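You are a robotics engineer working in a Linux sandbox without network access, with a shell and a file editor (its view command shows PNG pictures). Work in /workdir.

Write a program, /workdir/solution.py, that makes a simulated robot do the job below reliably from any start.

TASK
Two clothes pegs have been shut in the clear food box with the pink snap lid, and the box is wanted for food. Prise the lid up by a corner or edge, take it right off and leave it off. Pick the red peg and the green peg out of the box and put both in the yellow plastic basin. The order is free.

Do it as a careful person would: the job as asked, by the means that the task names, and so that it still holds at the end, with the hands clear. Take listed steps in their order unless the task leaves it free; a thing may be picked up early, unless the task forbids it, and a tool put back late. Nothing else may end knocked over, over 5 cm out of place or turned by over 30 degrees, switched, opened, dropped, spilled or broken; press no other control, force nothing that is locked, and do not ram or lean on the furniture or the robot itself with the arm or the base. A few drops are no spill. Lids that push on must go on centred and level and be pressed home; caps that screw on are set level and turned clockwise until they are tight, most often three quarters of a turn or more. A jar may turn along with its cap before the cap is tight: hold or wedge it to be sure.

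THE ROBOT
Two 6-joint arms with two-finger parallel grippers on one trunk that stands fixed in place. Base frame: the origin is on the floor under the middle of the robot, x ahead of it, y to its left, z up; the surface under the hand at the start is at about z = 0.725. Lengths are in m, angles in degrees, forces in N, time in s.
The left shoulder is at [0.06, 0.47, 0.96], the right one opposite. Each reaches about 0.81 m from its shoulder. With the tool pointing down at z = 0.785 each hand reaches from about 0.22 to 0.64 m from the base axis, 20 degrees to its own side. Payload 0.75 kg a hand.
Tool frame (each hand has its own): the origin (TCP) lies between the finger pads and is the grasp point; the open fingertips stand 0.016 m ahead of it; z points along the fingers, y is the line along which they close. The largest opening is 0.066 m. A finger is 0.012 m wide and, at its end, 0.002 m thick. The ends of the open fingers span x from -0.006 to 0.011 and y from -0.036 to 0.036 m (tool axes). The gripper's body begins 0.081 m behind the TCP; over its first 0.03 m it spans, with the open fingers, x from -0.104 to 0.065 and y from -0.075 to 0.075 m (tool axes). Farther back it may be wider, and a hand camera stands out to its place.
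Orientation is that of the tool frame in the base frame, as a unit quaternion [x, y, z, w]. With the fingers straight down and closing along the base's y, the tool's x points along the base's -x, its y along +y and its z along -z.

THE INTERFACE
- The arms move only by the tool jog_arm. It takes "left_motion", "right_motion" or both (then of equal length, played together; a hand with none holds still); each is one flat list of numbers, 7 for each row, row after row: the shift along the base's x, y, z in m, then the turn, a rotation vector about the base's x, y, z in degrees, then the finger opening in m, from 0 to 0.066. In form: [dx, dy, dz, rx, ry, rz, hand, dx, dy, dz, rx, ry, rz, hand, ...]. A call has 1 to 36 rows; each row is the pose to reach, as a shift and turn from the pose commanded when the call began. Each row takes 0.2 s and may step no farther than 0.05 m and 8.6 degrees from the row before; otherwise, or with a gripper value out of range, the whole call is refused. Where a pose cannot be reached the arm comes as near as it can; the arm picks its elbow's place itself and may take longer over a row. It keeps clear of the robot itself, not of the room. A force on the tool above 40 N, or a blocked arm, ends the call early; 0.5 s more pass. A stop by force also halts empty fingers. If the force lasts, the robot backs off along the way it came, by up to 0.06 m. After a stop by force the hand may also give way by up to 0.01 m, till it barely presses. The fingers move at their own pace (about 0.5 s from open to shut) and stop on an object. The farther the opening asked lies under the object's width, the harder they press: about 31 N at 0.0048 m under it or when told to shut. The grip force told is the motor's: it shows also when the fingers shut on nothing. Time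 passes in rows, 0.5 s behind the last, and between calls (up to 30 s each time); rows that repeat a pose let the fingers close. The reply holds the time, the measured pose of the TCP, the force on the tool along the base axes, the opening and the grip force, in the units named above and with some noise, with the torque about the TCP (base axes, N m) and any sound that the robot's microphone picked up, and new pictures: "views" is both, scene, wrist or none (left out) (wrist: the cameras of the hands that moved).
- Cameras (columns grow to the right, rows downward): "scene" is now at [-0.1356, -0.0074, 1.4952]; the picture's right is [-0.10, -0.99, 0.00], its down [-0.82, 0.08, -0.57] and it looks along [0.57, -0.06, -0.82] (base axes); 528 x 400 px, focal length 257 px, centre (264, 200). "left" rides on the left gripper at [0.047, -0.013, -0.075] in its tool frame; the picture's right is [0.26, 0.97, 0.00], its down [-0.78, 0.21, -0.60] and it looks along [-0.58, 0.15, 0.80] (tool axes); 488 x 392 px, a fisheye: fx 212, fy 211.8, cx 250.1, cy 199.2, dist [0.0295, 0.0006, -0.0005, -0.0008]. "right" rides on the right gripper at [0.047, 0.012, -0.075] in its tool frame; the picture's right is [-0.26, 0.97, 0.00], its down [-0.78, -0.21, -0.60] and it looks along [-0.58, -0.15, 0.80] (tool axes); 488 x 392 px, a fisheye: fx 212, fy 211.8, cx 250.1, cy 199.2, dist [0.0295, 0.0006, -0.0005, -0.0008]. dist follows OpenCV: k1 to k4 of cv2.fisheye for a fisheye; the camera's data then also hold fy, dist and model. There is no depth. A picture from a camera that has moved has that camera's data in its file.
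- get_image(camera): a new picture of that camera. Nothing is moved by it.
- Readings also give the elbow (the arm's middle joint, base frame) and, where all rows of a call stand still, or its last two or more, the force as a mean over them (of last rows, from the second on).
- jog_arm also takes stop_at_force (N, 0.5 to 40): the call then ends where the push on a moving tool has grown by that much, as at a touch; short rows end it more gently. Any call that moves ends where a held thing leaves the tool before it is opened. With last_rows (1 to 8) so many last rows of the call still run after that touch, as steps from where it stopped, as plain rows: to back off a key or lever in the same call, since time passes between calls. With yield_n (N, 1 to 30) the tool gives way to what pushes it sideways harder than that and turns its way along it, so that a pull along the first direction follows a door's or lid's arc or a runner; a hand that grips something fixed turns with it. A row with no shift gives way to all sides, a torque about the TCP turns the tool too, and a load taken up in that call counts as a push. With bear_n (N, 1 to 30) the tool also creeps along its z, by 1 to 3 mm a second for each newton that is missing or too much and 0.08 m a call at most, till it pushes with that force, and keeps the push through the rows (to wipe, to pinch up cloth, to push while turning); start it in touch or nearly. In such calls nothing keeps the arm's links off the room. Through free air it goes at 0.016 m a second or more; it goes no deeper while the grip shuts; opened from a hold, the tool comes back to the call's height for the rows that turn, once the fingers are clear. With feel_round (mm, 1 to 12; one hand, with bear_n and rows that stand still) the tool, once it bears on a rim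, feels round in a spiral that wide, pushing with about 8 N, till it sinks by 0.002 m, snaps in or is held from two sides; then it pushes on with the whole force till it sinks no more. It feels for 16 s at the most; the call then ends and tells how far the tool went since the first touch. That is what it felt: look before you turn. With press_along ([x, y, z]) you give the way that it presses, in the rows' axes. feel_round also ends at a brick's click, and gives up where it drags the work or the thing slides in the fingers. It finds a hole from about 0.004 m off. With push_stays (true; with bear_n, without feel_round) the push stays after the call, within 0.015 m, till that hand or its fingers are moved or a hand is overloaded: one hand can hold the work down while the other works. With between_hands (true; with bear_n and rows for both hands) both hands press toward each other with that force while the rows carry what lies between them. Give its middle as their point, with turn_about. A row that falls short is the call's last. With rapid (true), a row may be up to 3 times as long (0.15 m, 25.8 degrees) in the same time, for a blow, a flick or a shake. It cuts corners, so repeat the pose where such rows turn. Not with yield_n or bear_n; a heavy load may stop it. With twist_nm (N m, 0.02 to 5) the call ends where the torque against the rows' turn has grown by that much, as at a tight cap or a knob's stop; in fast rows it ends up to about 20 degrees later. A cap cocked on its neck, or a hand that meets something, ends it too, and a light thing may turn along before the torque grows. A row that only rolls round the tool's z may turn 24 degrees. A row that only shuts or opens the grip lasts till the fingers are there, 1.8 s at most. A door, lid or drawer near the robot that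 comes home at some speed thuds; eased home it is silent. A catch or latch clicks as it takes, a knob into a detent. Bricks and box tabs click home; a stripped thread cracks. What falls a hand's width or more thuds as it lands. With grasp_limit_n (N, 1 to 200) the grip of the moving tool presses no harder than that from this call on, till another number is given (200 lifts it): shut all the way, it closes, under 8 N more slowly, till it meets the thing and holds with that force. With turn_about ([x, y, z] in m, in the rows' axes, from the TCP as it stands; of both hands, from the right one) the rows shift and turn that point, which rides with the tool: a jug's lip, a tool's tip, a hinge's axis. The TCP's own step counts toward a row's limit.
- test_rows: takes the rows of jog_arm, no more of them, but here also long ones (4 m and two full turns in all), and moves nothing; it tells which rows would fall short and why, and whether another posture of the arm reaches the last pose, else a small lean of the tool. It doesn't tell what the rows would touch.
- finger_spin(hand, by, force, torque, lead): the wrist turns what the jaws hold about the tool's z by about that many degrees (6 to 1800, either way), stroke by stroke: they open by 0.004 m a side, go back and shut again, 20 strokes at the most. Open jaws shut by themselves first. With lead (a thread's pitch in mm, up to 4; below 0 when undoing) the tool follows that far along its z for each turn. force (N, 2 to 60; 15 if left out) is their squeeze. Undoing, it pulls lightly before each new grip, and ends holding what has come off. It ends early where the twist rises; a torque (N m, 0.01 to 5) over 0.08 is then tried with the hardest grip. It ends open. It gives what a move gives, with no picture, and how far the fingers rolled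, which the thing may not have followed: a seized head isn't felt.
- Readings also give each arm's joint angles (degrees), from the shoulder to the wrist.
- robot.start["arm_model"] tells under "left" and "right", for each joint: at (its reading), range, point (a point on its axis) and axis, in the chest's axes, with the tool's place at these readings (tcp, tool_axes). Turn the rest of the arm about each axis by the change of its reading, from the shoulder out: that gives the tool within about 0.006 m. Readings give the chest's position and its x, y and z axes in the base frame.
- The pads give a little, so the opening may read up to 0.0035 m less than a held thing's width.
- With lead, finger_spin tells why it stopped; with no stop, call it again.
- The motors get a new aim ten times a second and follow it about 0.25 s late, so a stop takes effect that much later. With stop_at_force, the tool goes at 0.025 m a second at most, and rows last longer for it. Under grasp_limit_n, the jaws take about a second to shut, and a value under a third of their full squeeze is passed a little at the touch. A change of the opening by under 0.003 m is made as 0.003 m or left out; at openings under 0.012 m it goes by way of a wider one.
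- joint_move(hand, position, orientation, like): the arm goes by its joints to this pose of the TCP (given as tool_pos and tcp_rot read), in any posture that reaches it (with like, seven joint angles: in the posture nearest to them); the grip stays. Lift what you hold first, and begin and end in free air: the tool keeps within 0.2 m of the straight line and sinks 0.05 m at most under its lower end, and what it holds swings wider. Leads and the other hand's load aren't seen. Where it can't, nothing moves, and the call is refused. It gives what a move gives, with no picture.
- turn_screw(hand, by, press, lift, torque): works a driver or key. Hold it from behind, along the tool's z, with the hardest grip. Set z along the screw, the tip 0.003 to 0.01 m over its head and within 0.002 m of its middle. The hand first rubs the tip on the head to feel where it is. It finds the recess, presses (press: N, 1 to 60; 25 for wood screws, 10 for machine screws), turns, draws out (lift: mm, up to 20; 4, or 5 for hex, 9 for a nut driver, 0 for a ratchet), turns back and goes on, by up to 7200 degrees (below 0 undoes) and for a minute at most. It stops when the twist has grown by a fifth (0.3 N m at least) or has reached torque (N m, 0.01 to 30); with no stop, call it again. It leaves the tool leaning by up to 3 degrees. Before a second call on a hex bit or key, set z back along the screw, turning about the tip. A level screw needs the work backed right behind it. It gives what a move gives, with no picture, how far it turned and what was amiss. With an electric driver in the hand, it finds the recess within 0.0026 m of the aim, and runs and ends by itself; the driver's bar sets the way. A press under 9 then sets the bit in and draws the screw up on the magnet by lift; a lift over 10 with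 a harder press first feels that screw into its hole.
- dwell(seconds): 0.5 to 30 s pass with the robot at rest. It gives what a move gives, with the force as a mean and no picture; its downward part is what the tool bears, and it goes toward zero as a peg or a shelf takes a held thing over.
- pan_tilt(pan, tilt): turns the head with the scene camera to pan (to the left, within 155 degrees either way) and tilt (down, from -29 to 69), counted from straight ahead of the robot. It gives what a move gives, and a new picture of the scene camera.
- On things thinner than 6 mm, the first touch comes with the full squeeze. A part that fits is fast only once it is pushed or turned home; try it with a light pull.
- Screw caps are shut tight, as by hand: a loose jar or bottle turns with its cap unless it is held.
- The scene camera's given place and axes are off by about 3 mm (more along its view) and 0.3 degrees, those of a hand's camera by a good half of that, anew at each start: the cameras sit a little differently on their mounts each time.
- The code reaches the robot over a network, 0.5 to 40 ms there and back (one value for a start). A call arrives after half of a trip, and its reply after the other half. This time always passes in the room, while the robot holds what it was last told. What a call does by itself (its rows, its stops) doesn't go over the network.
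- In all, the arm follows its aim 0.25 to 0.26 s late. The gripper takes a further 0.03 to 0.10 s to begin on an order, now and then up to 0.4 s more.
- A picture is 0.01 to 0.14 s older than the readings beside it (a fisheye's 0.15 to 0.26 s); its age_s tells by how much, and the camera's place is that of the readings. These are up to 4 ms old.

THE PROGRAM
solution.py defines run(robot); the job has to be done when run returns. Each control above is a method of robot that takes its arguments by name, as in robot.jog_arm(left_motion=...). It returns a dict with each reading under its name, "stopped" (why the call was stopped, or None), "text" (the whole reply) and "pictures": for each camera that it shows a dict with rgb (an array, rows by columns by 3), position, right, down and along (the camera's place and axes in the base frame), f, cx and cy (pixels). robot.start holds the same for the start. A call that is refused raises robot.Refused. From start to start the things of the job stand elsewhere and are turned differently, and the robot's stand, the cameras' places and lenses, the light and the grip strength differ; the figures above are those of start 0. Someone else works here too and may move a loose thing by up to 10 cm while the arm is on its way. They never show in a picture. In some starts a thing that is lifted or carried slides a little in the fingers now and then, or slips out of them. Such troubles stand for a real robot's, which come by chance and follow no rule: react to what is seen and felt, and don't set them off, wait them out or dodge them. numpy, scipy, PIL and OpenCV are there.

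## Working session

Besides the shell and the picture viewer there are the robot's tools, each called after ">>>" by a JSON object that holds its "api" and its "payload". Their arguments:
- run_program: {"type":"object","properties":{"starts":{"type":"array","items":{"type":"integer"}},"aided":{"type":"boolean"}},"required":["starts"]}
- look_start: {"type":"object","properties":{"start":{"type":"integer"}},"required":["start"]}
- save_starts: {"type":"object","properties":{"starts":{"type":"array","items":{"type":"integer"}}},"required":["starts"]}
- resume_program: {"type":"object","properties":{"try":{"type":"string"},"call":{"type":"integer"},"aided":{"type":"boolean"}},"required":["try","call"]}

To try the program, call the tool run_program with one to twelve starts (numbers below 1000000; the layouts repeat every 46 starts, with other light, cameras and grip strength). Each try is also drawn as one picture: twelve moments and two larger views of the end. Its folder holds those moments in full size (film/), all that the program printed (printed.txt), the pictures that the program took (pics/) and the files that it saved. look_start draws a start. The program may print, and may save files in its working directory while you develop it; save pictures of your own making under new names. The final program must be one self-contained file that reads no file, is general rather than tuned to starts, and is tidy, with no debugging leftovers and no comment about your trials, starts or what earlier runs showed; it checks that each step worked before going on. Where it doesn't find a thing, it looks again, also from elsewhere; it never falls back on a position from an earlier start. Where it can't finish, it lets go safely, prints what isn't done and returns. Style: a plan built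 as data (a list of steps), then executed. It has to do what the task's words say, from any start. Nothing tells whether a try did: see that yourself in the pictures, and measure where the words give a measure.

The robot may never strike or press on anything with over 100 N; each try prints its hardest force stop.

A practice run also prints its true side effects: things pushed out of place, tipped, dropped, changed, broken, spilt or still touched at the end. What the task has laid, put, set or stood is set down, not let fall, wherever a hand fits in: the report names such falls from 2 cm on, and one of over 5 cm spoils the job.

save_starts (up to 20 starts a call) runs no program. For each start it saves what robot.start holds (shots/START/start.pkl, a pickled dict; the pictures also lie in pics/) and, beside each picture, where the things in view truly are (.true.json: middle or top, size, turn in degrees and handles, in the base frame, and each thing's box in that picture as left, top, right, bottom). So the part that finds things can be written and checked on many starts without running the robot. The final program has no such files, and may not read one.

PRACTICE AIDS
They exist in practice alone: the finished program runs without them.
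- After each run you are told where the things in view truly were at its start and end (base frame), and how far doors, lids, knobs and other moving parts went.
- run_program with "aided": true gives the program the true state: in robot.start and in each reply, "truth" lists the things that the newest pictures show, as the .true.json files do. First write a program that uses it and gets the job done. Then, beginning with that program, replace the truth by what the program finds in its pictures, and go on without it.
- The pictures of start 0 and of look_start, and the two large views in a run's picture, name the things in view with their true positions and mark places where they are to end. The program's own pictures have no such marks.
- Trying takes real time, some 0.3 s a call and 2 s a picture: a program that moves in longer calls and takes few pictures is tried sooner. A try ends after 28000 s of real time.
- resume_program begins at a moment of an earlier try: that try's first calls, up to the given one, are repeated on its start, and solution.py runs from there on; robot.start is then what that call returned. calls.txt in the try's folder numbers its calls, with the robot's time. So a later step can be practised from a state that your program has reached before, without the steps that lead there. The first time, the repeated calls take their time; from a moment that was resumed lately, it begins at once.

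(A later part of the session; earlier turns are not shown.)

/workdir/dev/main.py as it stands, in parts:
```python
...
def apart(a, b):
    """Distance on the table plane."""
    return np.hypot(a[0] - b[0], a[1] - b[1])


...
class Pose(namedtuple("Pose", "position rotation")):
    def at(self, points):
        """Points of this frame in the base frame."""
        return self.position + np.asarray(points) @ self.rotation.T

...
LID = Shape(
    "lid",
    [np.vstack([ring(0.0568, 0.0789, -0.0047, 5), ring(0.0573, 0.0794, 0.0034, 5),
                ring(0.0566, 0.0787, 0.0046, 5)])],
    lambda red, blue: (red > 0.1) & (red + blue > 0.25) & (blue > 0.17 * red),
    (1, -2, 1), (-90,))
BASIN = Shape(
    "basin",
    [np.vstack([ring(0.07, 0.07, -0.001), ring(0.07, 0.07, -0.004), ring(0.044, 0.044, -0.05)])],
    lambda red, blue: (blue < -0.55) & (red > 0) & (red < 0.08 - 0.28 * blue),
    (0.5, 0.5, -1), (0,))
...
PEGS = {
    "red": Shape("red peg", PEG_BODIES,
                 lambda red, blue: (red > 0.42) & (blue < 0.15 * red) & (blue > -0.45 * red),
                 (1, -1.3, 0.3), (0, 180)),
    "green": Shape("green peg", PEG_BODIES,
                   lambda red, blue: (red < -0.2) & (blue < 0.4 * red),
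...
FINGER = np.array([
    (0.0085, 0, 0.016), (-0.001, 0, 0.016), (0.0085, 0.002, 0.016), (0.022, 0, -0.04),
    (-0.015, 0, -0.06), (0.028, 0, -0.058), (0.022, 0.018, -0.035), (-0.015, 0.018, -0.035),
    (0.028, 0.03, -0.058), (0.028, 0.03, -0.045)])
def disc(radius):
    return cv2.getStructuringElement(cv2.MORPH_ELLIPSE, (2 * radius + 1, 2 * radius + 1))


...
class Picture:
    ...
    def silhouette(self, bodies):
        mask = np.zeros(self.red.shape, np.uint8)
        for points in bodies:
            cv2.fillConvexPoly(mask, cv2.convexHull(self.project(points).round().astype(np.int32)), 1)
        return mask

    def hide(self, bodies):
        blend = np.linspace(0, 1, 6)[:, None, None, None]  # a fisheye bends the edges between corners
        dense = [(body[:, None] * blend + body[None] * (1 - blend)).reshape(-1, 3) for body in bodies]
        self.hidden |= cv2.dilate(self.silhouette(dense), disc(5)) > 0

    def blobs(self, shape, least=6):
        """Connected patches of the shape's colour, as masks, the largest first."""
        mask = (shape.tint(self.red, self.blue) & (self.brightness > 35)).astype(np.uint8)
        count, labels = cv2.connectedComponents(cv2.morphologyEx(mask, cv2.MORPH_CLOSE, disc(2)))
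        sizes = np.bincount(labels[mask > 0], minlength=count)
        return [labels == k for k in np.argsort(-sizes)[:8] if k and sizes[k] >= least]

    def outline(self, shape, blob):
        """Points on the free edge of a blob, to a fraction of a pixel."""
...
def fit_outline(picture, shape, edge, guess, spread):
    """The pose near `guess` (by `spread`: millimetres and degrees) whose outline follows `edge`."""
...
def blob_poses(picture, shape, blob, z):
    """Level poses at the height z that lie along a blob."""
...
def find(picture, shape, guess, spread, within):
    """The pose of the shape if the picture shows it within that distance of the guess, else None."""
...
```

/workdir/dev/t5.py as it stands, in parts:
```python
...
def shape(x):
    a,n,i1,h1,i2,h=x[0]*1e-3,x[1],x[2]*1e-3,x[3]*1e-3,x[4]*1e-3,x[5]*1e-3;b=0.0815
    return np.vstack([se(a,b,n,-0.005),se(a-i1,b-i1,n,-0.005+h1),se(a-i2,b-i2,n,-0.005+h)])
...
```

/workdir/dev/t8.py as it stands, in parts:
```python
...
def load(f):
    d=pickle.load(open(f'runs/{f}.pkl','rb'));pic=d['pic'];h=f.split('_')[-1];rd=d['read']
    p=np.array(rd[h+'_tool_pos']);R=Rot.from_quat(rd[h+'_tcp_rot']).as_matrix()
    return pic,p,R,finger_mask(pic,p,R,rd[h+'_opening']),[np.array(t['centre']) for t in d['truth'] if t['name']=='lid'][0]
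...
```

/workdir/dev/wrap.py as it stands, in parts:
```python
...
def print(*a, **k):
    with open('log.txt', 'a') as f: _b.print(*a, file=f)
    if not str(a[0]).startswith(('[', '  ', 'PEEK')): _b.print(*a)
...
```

```bash
cd /workdir && grep -n "" runs/049_start129/log.txt | grep -v "park\|look<" | sed -n '20,230p' | cut -c1-150 | sed 's/ q  *$//; s/<move_peg//; s/<remove_lid//'
```

```text
28:[27.3] prise_lid<<module> l [1, -20, -69] -> [483, 209, 791] F [-8, 3, 10] 0.0082
29:[28.4] prise_lid<<module> l [3, 2, 15] -> [484, 209, 793] F [6, -2, -11] 0.0082
30:[29.3] prise_lid<<module> l [1, 2, 2] -> [486, 212, 795] F [4, -3, -12] 0.0082
31:[30.4] prise_lid<<module> l [-2, -20, -14] -> [487, 197, 794] F [-9, 7, 7] 0.008
32:[31.4] prise_lid<<module> l [-1, -4, 1] -> [488, 196, 794] F [-9, 9, 9] 0.008
33:[32.3] prise_lid<<module> l [2, -5, 15] -> [488, 195, 794] F [-2, 8, -10] 0.008
34:[33.2] relax<clamp_box r [1, -1, 6] -> [462, 42, 819] F [6, -1, 1] 0.0659
35:[34.5] jog_both<clamp_box l [-3, -8, 3] -> [488, 192, 796] F [-4, 12, -7] 0.008
36:[34.5] jog_both<clamp_box r [-7, 9, 6] -> [462, 41, 819] F [-1, -11, 2] 0.0659
37:[35.9] jog_both<clamp_box l [-3, -8, 3] -> [489, 192, 797] F [-6, 21, -8] 0.008
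38:[35.9] jog_both<clamp_box r [-7, 9, 6] -> [463, 41, 819] F [1, -16, 1] 0.0659
39:[37.2] jog_both<clamp_box l [-1, -3, 1] -> [490, 192, 797] F [-3, 21, -7] 0.008
40:[37.2] jog_both<clamp_box r [-2, 3, 2] -> [463, 41, 819] F [-10, -29, 3] 0.0659
41:  CLAMP [ 1. 18.  0.] [[-3.0, 21.0, -7.0], [-10.0, -29.0, 3.0]]
42:[38.7] grip<prise_lid l [0, 0, 0] -> [491, 192, 798] F [-4, 23, -7] 0.0214 q  pop 
43:[40.2] jog_both<prise_lid l [7, 18, -7] -> [491, 192, 799] F [3, 4, -5] 0.0216
44:[40.2] jog_both<prise_lid r [17, -20, -13] -> [466, 40, 820] F [2, -3, 2] 0.0659
45:[41.5] slide<prise_lid l [-3, 33, -1] -> [483, 215, 796] F [10, -4, -13] 0.0218
46:[42.4] slide<prise_lid l [5, 7, 3] -> [489, 222, 801] F [8, -2, -13] 0.0218
47:[44.0] prise_lid<<module> r [-6, -41, 38] -> [451, 5, 844] F [13, 13, -9] 0.0659
54:  PIC #6 scene 
55:   FIND #6 basin ([387, -140, 779], [-8.3, 1.1, 162.1], 'moved', [-113, -140, 3]) 0.0
56:   FIND #6 lid ([467, 102, 817], [0.1, -0.9, 3.7], 'moved', [-33, 102, 1]) 0.0
57:[59.0] travel<begin l JM -> [454, 233, 938] F [-11, 2, 4] 0.0218 q [4, 25, 114, 89, 77, 131]  
58:[60.4] travel<begin l [3, -2, -61] -> [456, 231, 878] F [-11, 1, 6] 0.0319
60:  PIC #7 left 
61:   FIND #7 lid ([488, 103, 836], [-3.6, -1.3, 6.4], 'moved', [21, 1, 19]) 0.0
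62:[62.7] lift_lid l [19, -30, -46] -> [476, 203, 831] F [-11, 2, 8] 0.0319
63:[63.6] lift_lid l [4, -1, 17] -> [477, 202, 832] F [-4, 2, -7] 0.0319
64:[65.4] lift_lid l [3, -28, 4] -> [480, 174, 838] F [-5, 3, -6] 0.0319
65:[66.3] lift_lid l [-8, 1, -20] -> [480, 173, 835] F [5, 0, 3] 0.0319
66:[67.8] grip<lift_lid l [0, 0, 0] -> [480, 173, 835] F [5, 0, 4] 0.0088
67:[70.0] slide<lift_lid l [1, 0, 76] -> [480, 173, 895] F [13, -2, -10] 0.0086
68:[72.9] lay_lid l [-131, 218, 4] -> [350, 391, 905] F [11, 4, -8] 0.0086
69:[75.4] lay_lid l [-3, 1, -107] -> [341, 390, 806] F [-8, -3, 6] 0.0086
70:[76.3] lay_lid l [5, 0, -3] -> [347, 391, 802] F [-9, -2, 7] 0.0086
71:[77.9] grip<lay_lid l [0, 0, 0] -> [348, 392, 801] F [-8, -2, 6] 0.0155
72:[79.2] lay_lid l [2, -1, -9] -> [350, 393, 785] F [9, 4, -11] 0.0155
73:[80.7] lay_lid l [-2, -2, -16] -> [347, 392, 766] F [10, 5, -12] 0.0155
74:[81.9] lay_lid l [0, -1, -9] -> [347, 391, 756] F [9, 4, -11] 0.0155
75:[83.4] grip<lay_lid l [0, 0, 0] -> [346, 391, 756] F [6, 3, -8] 0.0256
76:[84.9] slide<lay_lid l [5, 32, 8] -> [347, 420, 763] F [-5, -2, -9] 0.0256
80:  PIC #8 scene 
81:   FIND #8 basin ([387, -141, 779], [-8.5, 1.8, 169.5], 'moved', [-113, -141, 3]) 0.1
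82:   FIND #8 lid ([323, 311, 742], [-1.0, 3.3, -4.5], 'moved', [-177, 311, -34]) 0.0
83:[93.7] travel<go_over l JM -> [465, 105, 922] F [-22, 20, -7] 0.0256 q [42, 44, 45, 0, 92, 45]  
84:[94.6] travel<go_over l [-1, -1, -36] -> [465, 103, 887] F [8, -6, 6] 0.0256
86:  PIC #9 left 
87:   FIND #9 green peg ([481, 114, 757], [0.8, 0.2, 1.6], 'moved', [14, 12, -12]) 0.3
88:   FIND #9 red peg ([456, 91, 762], [-0.1, 0.3, 2.5], 'moved', [-25, -22, 4]) 0.2
89:[97.9] pick_peg l [36, 13, -55] -> [495, 117, 830] F [-21, 16, 0] 0.0256
90:[98.8] pick_peg l [4, -3, 2] -> [501, 114, 832] F [-23, 18, 1] 0.0256
92:  PIC #10 left 
93:   FIND #10 green peg ([483, 114, 762], [1.9, 0.1, 1.8], 'moved', [2, 0, 5]) 0.2
94:   FIND #10 red peg ([459, 92, 763], [-1.1, 0.2, 2.8], 'moved', [3, 0, 1]) 0.3
95:[101.8] pick_peg l [-2, 3, -53] -> [503, 114, 785] F [6, -4, 5] 0.0256
96:[102.8] pick_peg l [-1, 0, -3] -> [500, 115, 780] F [-2, 1, 5] 0.0256
97:[103.7] pick_peg l [2, -1, 4] -> [499, 115, 779] F [-13, 8, 2] 0.0256
99:  PIC #11 left 
100:   FIND #11 green peg ([488, 117, 764], [3.5, 1.2, 0.2], 'moved', [6, 3, 2]) 0.3
101:   FIND #11 red peg ([465, 95, 764], [-1.5, 0.7, 0.6], 'moved', [6, 4, 1]) 0.3
102:[110.2] pick_peg l [3, 1, 20] -> [510, 115, 797] F [-7, 4, 1] 0.0256
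103:[111.1] pick_peg l [-4, 0, -13] -> [510, 116, 797] F [-17, 13, 0] 0.0256
104:[112.1] pick_peg l [-4, -1, -13] -> [511, 116, 797] F [-23, 17, 0] 0.0256
105:[113.0] sink<pick_peg l [-10, 3, -64] -> [508, 120, 782] F [5, -4, 4] 0.0256
106:[113.9] slide<sink l [6, -5, 53] -> [509, 120, 806] F [-3, 2, -8] 0.0256
107:[115.5] grip<pick_peg l [0, 0, 0] -> [509, 120, 807] F [4, -2, -6] 0.0
108:[117.0] grip<pick_peg l [0, 0, 0] -> [510, 120, 810] F [18, -13, -4] 0.026
109:put the green peg in the basin: the fingers did not get the green peg
110:[118.5] regroup<<module> l [3, -1, 53] -> [517, 116, 865] F [-8, 7, -7] 0.026
114:  PIC #12 scene 
115:   FIND #12 basin ([387, -141, 779], [-8.2, 1.3, 162.5], 'moved', [-113, -141, 3]) 0.1
116:   FIND #12 lid ([323, 312, 742], [-1.1, 3.2, -4.9], 'moved', [-177, 312, -34]) 0.1
117:[127.0] travel<go_over l JM -> [471, 132, 921] F [-20, 17, -6] 0.026 q [39, 40, 53, 0, 88, 39]  
118:[128.1] travel<go_over l [16, -16, -38] -> [485, 118, 884] F [-21, 17, -3] 0.026
120:  PIC #13 left 
121:   FIND #13 green peg ([501, 121, 759], [0.3, 0.4, 7.1], 'moved', [13, 5, -5]) 0.2
122:   FIND #13 red peg None 0.2
123:[131.0] pick_peg l [24, 6, -50] -> [509, 120, 837] F [-6, 4, 4] 0.026
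124:[131.9] pick_peg l [-1, 2, -3] -> [508, 122, 831] F [-23, 19, -1] 0.026
125:[132.9] pick_peg l [2, -2, 21] -> [509, 122, 834] F [-10, 8, -6] 0.026
127:  PIC #14 left 
128:   FIND #14 green peg ([503, 123, 761], [1.9, 0.5, 7.3], 'moved', [2, 2, 2]) 0.3
129:   FIND #14 red peg ([482, 99, 764], [-0.9, -0.1, 8.0], 'moved', [-22, -24, 3]) 0.2
130:[135.9] pick_peg l [6, 9, -73] -> [519, 127, 783] F [3, -3, 6] 0.026
131:[136.8] pick_peg l [1, -2, -2] -> [518, 128, 777] F [-18, 15, 3] 0.026
132:[137.7] pick_peg l [3, -2, 4] -> [521, 126, 780] F [-21, 16, 2] 0.026
134:  PIC #15 left 
135:   FIND #15 green peg ([509, 125, 762], [1.2, 1.2, 6.5], 'moved', [5, 2, 1]) 0.4
136:   FIND #15 red peg ([488, 101, 762], [-2.7, 0.9, 7.0], 'moved', [6, 2, -2]) 0.5
137:[140.5] pick_peg l [7, 4, 1] -> [527, 128, 781] F [-24, 16, 1] 0.026
138:[142.3] sink<pick_peg l [1, 0, -28] -> [530, 127, 766] F [-20, 14, 13] 0.026
139:[143.2] slide<sink l [5, -4, 36] -> [530, 127, 768] F [-6, 4, -6] 0.026
140:[145.1] grip<pick_peg l [0, 0, 0] -> [530, 127, 769] F [1, -2, 1] 0.0126
141:[147.2] pick_peg l [-2, 1, 89] -> [530, 128, 852] F [-5, 2, -8] 0.0126
142:[150.2] carry<put_on_table l [-212, -156, 8] -> [322, -29, 885] F [-13, 27, -5] 0.0126
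143:[151.3] carry<put_on_table l [-2, -1, -23] -> [319, -31, 863] F [-6, 13, 2] 0.0126
144:[153.5] set_down<put_on_table l [-1, 4, -107] -> [318, -26, 759] F [2, -6, 5] 0.0126
145:[155.4] sink<set_down l [1, -2, -34] -> [319, -27, 730] F [-12, 20, 13] 0.0126
146:[156.3] slide<sink l [3, -6, 25] -> [319, -28, 731] F [-6, 11, -3] 0.0126
147:[157.8] grip<set_down l [0, 0, 0] -> [319, -29, 732] F [2, -3, -2] 0.0246
148:[159.4] set_down<put_on_table l [0, 0, 25] -> [318, -26, 747] F [0, 0, -9] 0.0246
149:[160.7] set_down<put_on_table l [2, -3, 92] -> [322, -34, 838] F [-1, 3, -7] 0.0246
153:[167.8] travel<go_over r JM -> [300, -34, 924] F [-9, -18, -3] 0.0659 q [61, 31, 68, 0, 82, 54]  
154:[169.0] travel<go_over r [-2, 0, -71] -> [299, -33, 858] F [2, 2, 7] 0.026
156:  PIC #16 right 
157:   FIND #16 green peg ([307, -36, 726], [-0.5, 0.3, 2.6], 'moved', [7, -5, -11]) 0.2
158:   FIND #16 red peg None 0.0
159:[171.7] pick_peg r [17, -6, -58] -> [312, -36, 799] F [1, 3, 6] 0.026
160:[172.7] pick_peg r [3, 2, 3] -> [314, -37, 798] F [-6, -9, 3] 0.026
161:[173.6] pick_peg r [2, 6, 19] -> [315, -37, 799] F [3, 5, -6] 0.026
163:  PIC #17 right 
164:   FIND #17 green peg ([308, -36, 726], [-1.2, 0.3, 2.4], 'moved', [1, 0, 1]) 0.3
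165:   FIND #17 red peg None 0.0
166:[176.4] pick_peg r [-6, -8, -73] -> [313, -38, 749] F [2, 3, 5] 0.026
167:[177.4] pick_peg r [1, 3, -2] -> [313, -39, 743] F [-8, -16, 5] 0.026
168:[178.3] pick_peg r [2, 4, 4] -> [315, -35, 746] F [-9, -16, 4] 0.026
170:  PIC #18 right 
171:   FIND #18 green peg ([308, -37, 726], [-3.5, 0.1, 2.2], 'moved', [1, -2, 0]) 0.3
172:   FIND #18 red peg None 0.0
173:[180.5] pick_peg r [4, 1, 15] -> [316, -35, 746] F [8, 17, -4] 0.026
174:[181.4] pick_peg r [0, -2, 0] -> [314, -39, 742] F [10, 20, -7] 0.026
175:[182.5] pick_peg r [1, 2, 4] -> [314, -40, 743] F [-1, -1, -9] 0.026
176:[184.3] sink<pick_peg r [-4, -4, -45] -> [316, -38, 724] F [-8, -14, 9] 0.0256
177:[185.2] slide<sink r [4, 6, 26] -> [314, -39, 724] F [0, -1, -8] 0.026
178:[186.7] grip<pick_peg r [0, 0, 0] -> [315, -39, 725] F [0, 0, -3] 0.0134
179:[188.7] pick_peg r [1, 2, 87] -> [317, -33, 809] F [0, 0, -9] 0.0134
180:[190.0] slide<carry r [2, 3, 77] -> [321, -27, 885] F [0, 1, -8] 0.013
181:[191.9] carry<put_in_basin r [74, -114, -3] -> [395, -137, 893] F [14, 16, -1] 0.013
182:[192.8] carry<put_in_basin r [-2, -4, -24] -> [394, -141, 884] F [5, 6, 4] 0.013
184:  PIC #19 right 
185:   FIND #19 basin None 0.0
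186:put the green peg in the basin: the right hand does not see the basin where it was
190:  PIC #20 scene 
191:   FIND #20 basin ([348, -211, 779], [-7.7, -0.1, 128.0], 'moved', [-152, -211, 3]) 0.0
192:   FIND #20 lid ([323, 312, 741], [-0.9, 3.1, -4.6], 'moved', [-177, 312, -35]) 0.0
193:[202.8] carry<put_in_basin r [40, 361, -102] -> [353, -215, 879] F [-11, -10, -1] 0.0126
195:  PIC #21 right 
196:   FIND #21 basin ([349, -209, 791], [-0.3, -0.3, 128.0], 'moved', [1, 2, 12]) 0.0
197:[204.7] carry<put_in_basin r [0, 2, -19] -> [354, -209, 864] F [0, 2, 7] 0.0126
198:[206.0] put_in_basin r [0, 13, -41] -> [356, -199, 823] F [4, 1, 7] 0.0126
200:  PIC #22 right 
201:   FIND #22 basin ([349, -210, 786], [0.4, -1.1, 128.1], 'moved', [0, 0, -5]) 0.1
202:[208.6] set_down<put_in_basin r [-1, 0, -55] -> [355, -199, 768] F [3, 2, 5] 0.0126
203:[210.6] sink<set_down r [2, 2, -34] -> [354, -199, 732] F [-7, -7, 6] 0.0126
204:[211.6] sink<set_down r [1, 1, -7] -> [356, -197, 729] F [-9, -10, 14] 0.0126
205:[212.7] sink<set_down r [-2, -4, -10] -> [360, -194, 728] F [-3, -2, 25] 0.0126
206:[213.7] slide<sink r [5, 5, 26] -> [359, -195, 729] F [10, 10, -8] 0.0124
207:[215.2] grip<set_down r [0, 0, 0] -> [357, -196, 729] F [8, 8, -7] 0.0244
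208:[216.7] set_down<put_in_basin r [0, 0, 26] -> [356, -197, 751] F [8, 7, -9] 0.0244
209:[218.0] set_down<put_in_basin r [1, 1, 91] -> [357, -195, 840] F [0, 1, -9] 0.0244
211:  PIC #23 right 
212:   FIND #23 basin ([347, -207, 788], [-0.4, -1.7, 128.1], 'moved', [-2, 3, 2]) 0.1
216:[225.4] travel<go_over l JM -> [466, 104, 922] F [-23, 19, -6] 0.0246 q [42, 44, 45, 0, 92, 45]  
217:[226.4] travel<go_over l [-2, 0, -36] -> [465, 103, 890] F [5, -4, 6] 0.0246
219:  PIC #24 left 
220:   FIND #24 red peg None 0.4
221:put the red peg in the basin: the left hand does not see the red peg where it was
225:  PIC #25 scene 
226:   FIND #25 basin ([346, -211, 780], [-8.4, 0.3, 127.8], 'moved', [-154, -211, 4]) 0.1
227:   FIND #25 lid ([323, 312, 741], [-0.8, 3.2, -4.6], 'moved', [-177, 312, -35]) 0.1
228:  PIC #26 scene 
229:  PIC #27 scene 
230:[237.7] travel<go_over l JM -> [496, 125, 922] F [-21, 17, -5] 0.0246 q [38, 40, 52, 0, 82, 42]  
231:[238.8] travel<go_over l [17, -16, -52] -> [512, 110, 867] F [-21, 16, -2] 0.0246
233:  PIC #28 left 
234:   FIND #28 red peg ([491, 104, 762], [-0.1, 0.1, 0.7], 'moved', [-31, 2, 12]) 0.4
235:   FIND #28 green peg None 0.0
236:[244.9] pick_peg l [-18, -8, -33] -> [504, 102, 844] F [-24, 20, -2] 0.0246
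237:[245.8] pick_peg l [-6, 1, -7] -> [504, 102, 844] F [-15, 14, -1] 0.0246
238:[246.7] pick_peg l [-6, 1, -7] -> [504, 102, 844] F [-12, 10, 0] 0.0246
240:  PIC #29 left 
241:   FIND #29 red peg ([484, 107, 756], [0.3, 0.2, 0.2], 'moved', [-8, 3, -6]) 0.2
242:   FIND #29 green peg None 0.0
243:[248.8] pick_peg l [-14, 4, -68] -> [505, 103, 844] F [-5, 4, 3] 0.0246
244:[249.8] pick_peg l [-15, 2, -68] -> [505, 103, 844] F [-6, 4, 3] 0.0246
245:[250.7] pick_peg l [-15, 2, -68] -> [506, 104, 843] F [6, -6, 4] 0.0246
247:  PIC #30 left 
248:   FIND #30 red peg ([484, 106, 756], [0.3, 0.2, 0.2], 'moved', [0, 0, 0]) 0.2
249:   FIND #30 green peg None 0.0
250:[252.8] pick_peg l [-16, 2, -68] -> [506, 105, 839] F [11, -10, 4] 0.0246
251:[253.7] pick_peg l [-17, 0, -64] -> [507, 107, 837] F [13, -12, 3] 0.0246
252:[254.6] pick_peg l [-17, -2, -61] -> [507, 107, 838] F [-24, 20, -2] 0.0246
253:[255.6] sink<pick_peg l [-23, 3, -113] -> [506, 111, 822] F [6, -5, 5] 0.0246
254:[256.9] slide<sink l [1, -1, 79] -> [506, 110, 893] F [-22, 17, -4] 0.0246
255:[258.4] grip<pick_peg l [0, 0, 0] -> [507, 110, 896] F [-23, 19, -6] 0.0
256:[259.9] grip<pick_peg l [0, 0, 0] -> [507, 110, 896] F [-3, 3, 2] 0.026
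257:put the red peg in the basin: the fingers did not get the red peg
261:  PIC #31 scene 
262:   FIND #31 basin ([346, -211, 779], [-8.2, 0.4, 129.2], 'moved', [-154, -211, 3]) 0.1
263:   FIND #31 lid ([322, 311, 743], [-1.0, 3.5, -4.7], 'moved', [-178, 311, -33]) 0.1
264:[268.6] travel<go_over l JM -> [467, 122, 922] F [-20, 18, -5] 0.026 q [40, 41, 51, 0, 89, 40]  
265:[269.8] travel<go_over l [17, -16, -47] -> [482, 108, 876] F [-20, 17, -1] 0.026
267:  PIC #32 left 
268:   FIND #32 red peg None 0.2
269:put the red peg in the basin: the left hand does not see the red peg where it was
273:  PIC #33 scene 
274:   FIND #33 basin ([346, -207, 779], [-7.9, -0.5, 127.8], 'moved', [-154, -207, 3]) 0.1
275:   FIND #33 lid ([323, 311, 742], [-0.8, 3.2, -4.4], 'moved', [-177, 311, -34]) 0.1
276:  PIC #34 scene 
277:  PIC #35 scene 
278:  PIC #36 scene 
279:[283.1] travel<go_over l JM -> [503, 125, 922] F [-20, 17, -6] 0.026 q [38, 44, 45, 0, 89, 140]  
280:[284.2] travel<go_over l [16, -15, -55] -> [516, 112, 866] F [-22, 17, -2] 0.026
282:  PIC #37 left 
283:   FIND #37 red peg ([485, 105, 764], [0.9, 0.2, 0.3], 'moved', [-40, -1, 14]) 0.3
284:   FIND #37 green peg None 0.0
285:[287.5] pick_peg l [-27, -10, -10] -> [507, 108, 853] F [3, -3, -5] 0.026
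286:[288.5] pick_peg l [-16, -5, -13] -> [507, 108, 853] F [4, -2, -4] 0.026
287:[289.5] pick_peg l [-16, -5, -14] -> [507, 108, 854] F [-1, 0, -5] 0.026
289:  PIC #38 left 
```

```bash
cd /workdir && cat dev/show.py | head -30; python3 dev/show.py /tmp/a.png 3 2 runs/049_start129/p24.pkl:150,60,350,260 runs/049_start129/p32.pkl:150,60,350,260 runs/049_start129/p13.pkl:150,60,350,260 runs/049_start129/p28.pkl:150,60,350,260
```

```text
import sys,numpy as np
from PIL import Image,ImageDraw
# usage: show.py out scale cols file[:l,t,r,b] ...
out,S,cols=sys.argv[1],float(sys.argv[2]),int(sys.argv[3]); ims=[]
import pickle
for a in sys.argv[4:]:
    f,*c=a.split(':')
    im=Image.fromarray(pickle.load(open(f,'rb'))['pic']['rgb']) if f.endswith('.pkl') else Image.open(f).convert('RGB')
    if c: im=im.crop([int(v) for v in c[0].split(',')])
    im=im.resize((int(im.width*S),int(im.height*S)),Image.BICUBIC)
    ImageDraw.Draw(im).text((3,3),'/'.join(f.split('/')[-3:]),fill=(0,255,0))
    ims.append(im)
w=max(i.width for i in ims);h=max(i.height for i in ims)
M=Image.new('RGB',(w*cols,h*((len(ims)+cols-1)//cols)))
for k,i in enumerate(ims): M.paste(i,(k%cols*w,k//cols*h))
M.save(out)
```

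View /tmp/a.png

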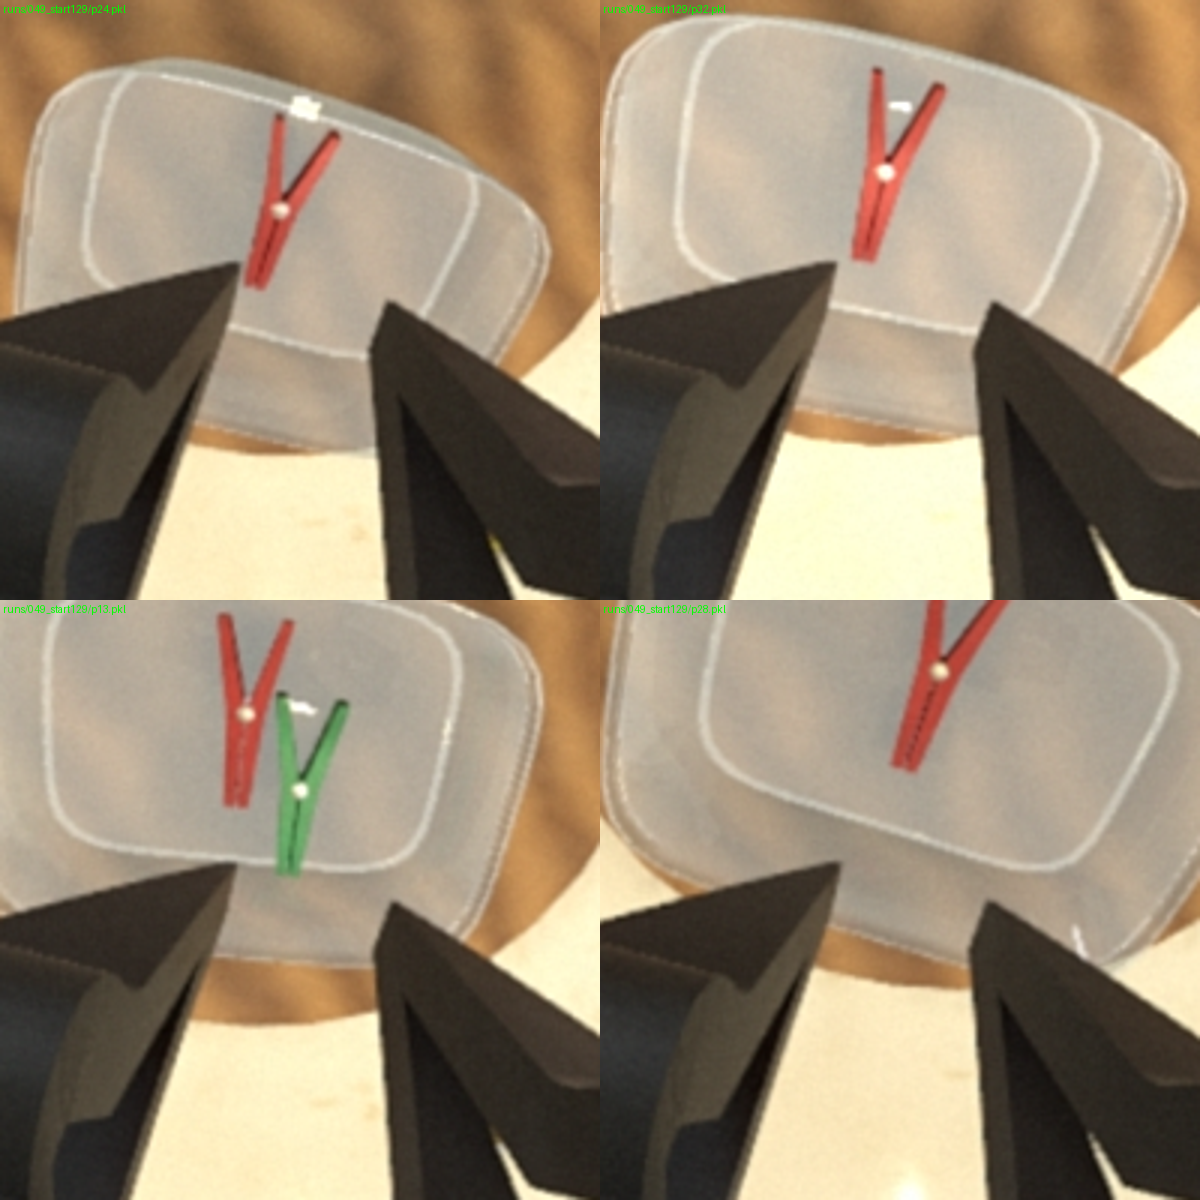

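```bash
cd /workdir && cat > dev/t30.py <<'EOF'
import sys,pickle,numpy as np
sys.path.insert(0,'dev')
from main import *
import main
from PIL import Image
np.set_printoptions(precision=3,suppress=True,linewidth=200)
def finds(run):
    f=open(f'runs/{run}/finds.pkl','rb'); out=[]
    while True:
        try: out.append(pickle.load(f))
        except EOFError: return out
def pic(run,n):
    d=pickle.load(open(f'runs/{run}/p{n:02d}.pkl','rb')); p=Picture(d['pic'],d['gains'])
    if d['name']!='scene':
        r=d['read']; s=d['name']
        tool=Pose(np.array(r[s+'_tool_pos']),Rotation.from_quat(r[s+'_tcp_rot']).as_matrix())
        finger=FINGER+[0,r[s+'_opening']/2,0]
        p.hide([tool.at(finger*[1,side,1]) for side in (-1,1)])
    return p,d
SH={s.name:s for s in [LID,BASIN,*PEGS.values()]}
if __name__=='__main__':
  run=sys.argv[1]; ims=[]
  for f in finds(run):
    if f['n'] in map(int,sys.argv[3:]) and f['shape'].startswith(sys.argv[2]):
        p,d=pic(run,f['n']); sh=SH[f['shape']]; g=Pose(*f['guess'])
        print(f['n'],f['shape'],d['gains'],g.position,g.heading,f['pose'] is not None)
        bl=p.blobs(sh); print([int(b.sum()) for b in bl])
        im=p.rgb.clip(0,255).astype(np.uint8).copy()
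        for b in bl: im[b]=[0,0,255]
        ims.append(im)
        print(find(p,sh,g,f['spread'],f['within']))
  Image.fromarray(np.hstack(ims)).save('/tmp/a.png')
EOF
python3 dev/t30.py 049_start129 red 24 32 13
```

```text
13 red peg [0.919 1.    1.246] [0.501 0.121 0.759] 7.119202394569573 False
[491]
None
24 red peg [0.919 1.    1.246] [0.467 0.102 0.77 ] 3.7166502422641297 False
[388]
None
32 red peg [0.919 1.    1.246] [0.484 0.106 0.756] 0.20874128432879605 False
[489]
None
```

View /tmp/a.png

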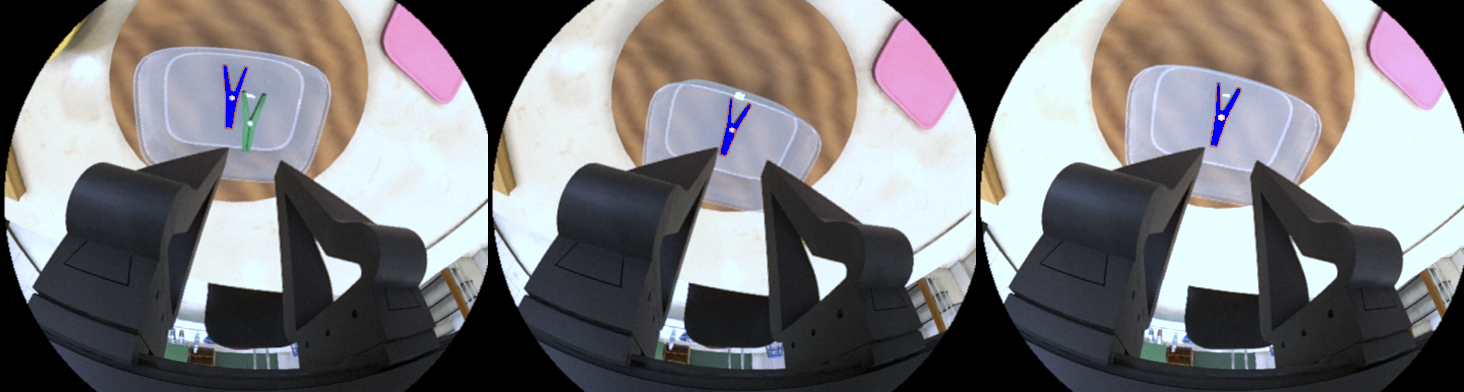

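```bash
cd /workdir && cat > dev/t31.py <<'EOF'
import sys,glob,os
sys.path.insert(0,'dev')
from t30 import *
from multiprocessing import Pool
def scores(p,shape,guess,spread,within):
    shown=~p.hidden
    expected = p.silhouette([guess.at(body) for body in shape.bodies]) > 0
    blobs = p.blobs(shape, least=max(6, (expected & shown).sum() // 12)); out=[]
    for blob in blobs[:4]:
        edge = p.outline(shape, blob)
        if len(edge)<20: continue
        guesses = [guess] if (blob & expected).any() else []
        guesses += [pose for pose in blob_poses(p, shape, blob, guess.position[2]) if apart(pose.position, guess.position) < within]
        for start in guesses:
            pose = fit_outline(p, shape, edge, start, np.array(spread, float))
            model = p.silhouette([pose.at(body) for body in shape.bodies]) > 0
            seen = blob | (model & np.any(blobs, axis=0))
            old = (model & seen & shown).sum() / max(((model | seen) & shown).sum(), 1)
            dm,ds=(cv2.dilate(m.astype(np.uint8),disc(1))>0 for m in (model,seen))
            new=(dm&ds&(model|seen)&shown).sum()/max(((model | seen) & shown).sum(), 1)
            out.append((round(old,2),round(new,2),round(pose.heading),int(1000*np.linalg.norm(pose.position-guess.position))))
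    return out
def one(a):
    run,f=a
    try: p,d=pic(run,f['n'])
    except Exception as e: return None
    return run,f['n'],f['shape'],f['pose'] is not None,scores(p,SH[f['shape']],Pose(*f['guess']),f['spread'],f['within'])
if __name__=='__main__':
    jobs=[(os.path.basename(os.path.dirname(x)),f) for x in sorted(glob.glob('runs/049*/finds.pkl')) for f in finds(os.path.basename(os.path.dirname(x))) if 'peg' in f['shape']]
    with Pool(4) as P:
        for r in P.map(one,jobs):
            if r and r[4]: print(r[0][-3:],r[1],r[2][0],r[3],*[f'{a}/{b}/{c}' for a,b,c,d in r[4]])
EOF
nproc; python3 dev/t31.py | awk '{printf "%s | ", $0; if (NR%2==0) print ""}' | cut -c1-200
```

```text
2
115 9 g True 0.83/0.98/1 0.4/0.55/180 0.83/0.98/1 | 115 9 r True 0.69/0.91/2 0.28/0.43/-179 | 
115 10 g True 0.89/0.98/2 0.89/0.98/2 0.34/0.45/-179 | 115 10 r True 0.82/0.95/2 0.81/0.94/2 0.53/0.63/-166 | 
115 11 g True 0.84/0.97/1 0.84/0.97/1 0.4/0.47/169 | 115 11 r True 0.82/0.95/2 0.82/0.95/2 0.54/0.64/-168 | 
115 13 g True 0.87/0.98/2 0.87/0.98/2 0.36/0.48/-176 | 115 13 r True 0.82/0.97/2 0.36/0.49/-178 | 
115 14 g True 0.84/0.96/1 0.84/0.96/1 0.34/0.44/180 | 115 14 r True 0.84/0.95/2 0.85/0.96/2 0.43/0.49/168 | 
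115 15 g True 0.83/0.95/2 0.32/0.43/169 0.83/0.95/2 | 115 15 r True 0.84/0.99/2 0.12/0.15/24 0.55/0.67/-163 | 
115 17 g True 0.82/0.97/2 0.82/0.97/2 0.37/0.49/-177 | 115 17 r True 0.82/0.98/2 0.35/0.48/-178 | 
115 18 g True 0.87/0.99/1 0.87/0.99/1 0.34/0.44/179 | 115 18 r True 0.82/0.94/1 0.82/0.94/1 0.37/0.47/-179 | 
115 19 g True 0.89/0.98/1 0.53/0.62/170 0.89/0.98/1 | 115 19 r True 0.89/0.99/2 0.9/0.99/2 0.32/0.37/-167 | 
115 21 g True 0.83/0.98/6 0.83/0.98/6 0.34/0.47/-173 | 115 21 r True 0.8/0.96/6 0.35/0.49/-174 | 
115 22 g True 0.86/0.97/6 0.86/0.97/6 0.38/0.49/-174 | 115 22 r True 0.82/0.93/6 0.81/0.93/6 0.64/0.75/173 | 
115 23 g True 0.83/0.93/7 0.83/0.93/7 0.39/0.48/-177 | 115 23 r True 0.73/0.84/7 0.71/0.83/7 0.39/0.49/-179 | 
115 24 g True 0.81/0.96/11 0.81/0.96/11 0.37/0.5/-169 | 115 25 g True 0.85/0.98/11 0.85/0.98/11 0.36/0.47/-170 | 
115 26 g True 0.87/0.97/11 0.87/0.97/11 0.36/0.44/-169 | 115 31 r True 0.66/0.9/4 0.66/0.9/4 0.28/0.42/-177 | 
115 32 r True 0.8/0.93/4 0.8/0.93/4 0.37/0.5/-176 | 115 33 r True 0.66/0.75/4 0.66/0.75/4 0.4/0.49/-175 | 
115 34 r True 0.75/0.95/6 0.75/0.95/6 0.33/0.46/-174 | 115 35 r True 0.79/0.94/6 0.79/0.94/6 0.34/0.46/-174 | 
115 36 r True 0.8/0.92/6 0.8/0.92/6 0.34/0.42/-174 | 119 14 g True 0.38/0.51/179 0.8/0.96/0 | 
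119 14 r True 0.71/0.94/1 0.3/0.45/-179 | 119 15 g True 0.78/0.94/0 0.31/0.42/-179 0.78/0.94/0 | 
119 15 r True 0.79/0.95/1 0.79/0.95/1 0.3/0.41/-178 | 119 16 g True 0.8/0.92/0 0.32/0.4/180 0.8/0.92/0 | 
119 16 r True 0.86/0.96/1 0.85/0.95/1 0.3/0.38/-179 | 119 18 g True 0.8/0.96/-10 0.36/0.49/170 0.8/0.96/-10 | 
119 18 r True 0.75/0.96/9 0.32/0.46/-171 | 119 19 g True 0.79/0.95/-10 0.32/0.42/171 0.79/0.95/-10 | 
119 19 r True 0.8/0.96/9 0.8/0.96/9 0.3/0.4/-172 | 119 20 g True 0.83/0.94/-12 0.33/0.41/169 0.83/0.94/-12 | 
119 20 r True 0.87/0.96/6 0.86/0.96/6 0.33/0.41/-174 | 119 24 r True 0.78/0.94/63 0.78/0.94/63 0.4/0.54/-117 | 
119 25 r True 0.7/0.88/63 0.7/0.87/63 0.27/0.38/-115 | 119 26 r True 0.72/0.84/63 0.72/0.84/63 0.18/0.24/-117 | 
129 9 g True 0.63/0.84/2 0.27/0.42/-180 0.63/0.84/2 | 129 9 r True 0.6/0.84/2 0.24/0.38/-177 | 
129 10 g True 0.73/0.9/2 0.73/0.9/2 0.31/0.41/-178 | 129 10 r True 0.68/0.86/3 0.69/0.87/3 0.17/0.24/-178 | 
129 11 g True 0.81/0.92/0 0.29/0.35/178 0.81/0.92/0 | 129 11 r True 0.76/0.88/1 0.76/0.88/1 0.2/0.26/-179 | 
129 13 g True 0.61/0.84/7 0.6/0.83/7 0.25/0.4/-173 | 129 13 r False 0.56/0.79/8 0.25/0.39/-172 | 
129 14 g True 0.69/0.86/7 0.69/0.86/7 0.29/0.41/-173 | 129 14 r True 0.69/0.87/8 0.27/0.37/-172 | 
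129 15 g True 0.76/0.89/7 0.76/0.89/7 0.3/0.37/-173 | 129 15 r True 0.78/0.9/7 0.77/0.89/7 0.29/0.36/-174 | 
129 16 g True 0.84/0.99/3 0.84/0.99/3 0.36/0.49/-177 | 129 17 g True 0.88/0.98/2 0.88/0.98/2 0.37/0.48/-177 | 
129 18 g True 0.86/0.97/2 0.86/0.97/2 0.35/0.43/-178 | 129 24 r False 0.55/0.79/0 0.18/0.3/178 0.55/0.79/0 | 
129 28 r True 0.65/0.86/1 0.26/0.39/-178 0.65/0.86/1 | 129 29 r True 0.79/0.94/0 0.79/0.94/0 0.4/0.53/-180 | 
129 30 r True 0.78/0.93/0 0.78/0.93/0 0.4/0.54/-177 | 129 32 r False 0.6/0.83/0 0.25/0.4/-180 0.6/0.83/0 | 
129 37 r True 0.74/0.91/0 0.74/0.91/0 0.31/0.44/-178 | 129 38 r True 0.76/0.93/1 0.76/0.93/1 0.43/0.52/-168 | 
129 39 r True 0.77/0.94/1 0.77/0.94/1 0.3/0.44/-176 | 129 41 r True 0.61/0.83/0 0.26/0.41/-179 0.61/0.83/0 | 
129 42 r True 0.75/0.91/0 0.75/0.91/0 0.31/0.42/-178 | 129 43 r True 0.79/0.94/0 0.79/0.94/0 0.31/0.42/-178 | 
129 45 r False 0.59/0.82/0 0.17/0.28/-179 0.59/0.82/0 | 129 57 r True 0.64/0.85/1 0.26/0.37/-179 0.63/0.84/1 | 
129 58 r True 0.78/0.92/0 0.78/0.92/0 0.39/0.53/-178 | 129 59 r True 0.8/0.94/0 0.8/0.94/0 0.42/0.55/-177 | 
146 11 g True 0.36/0.49/180 0.81/0.97/0 | 146 11 r True 0.29/0.43/-180 0.7/0.93/0 | 
146 12 g True 0.79/0.96/0 0.31/0.42/180 0.79/0.96/0 | 146 12 r True 0.81/0.96/0 0.8/0.96/0 0.29/0.4/-180 | 
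146 13 g True 0.87/0.97/-3 0.35/0.42/177 0.86/0.96/-4 | 146 13 r True 0.84/0.94/-3 0.31/0.39/175 0.83/0.94/-3 | 
146 17 r True 0.71/0.91/-8 0.33/0.47/172 0.71/0.91/-8 | 146 18 r True 0.77/0.95/-8 0.32/0.43/172 0.77/0.95/-8 | 
146 19 r True 0.81/0.93/-9 0.33/0.41/172 0.81/0.93/-9 | 
```

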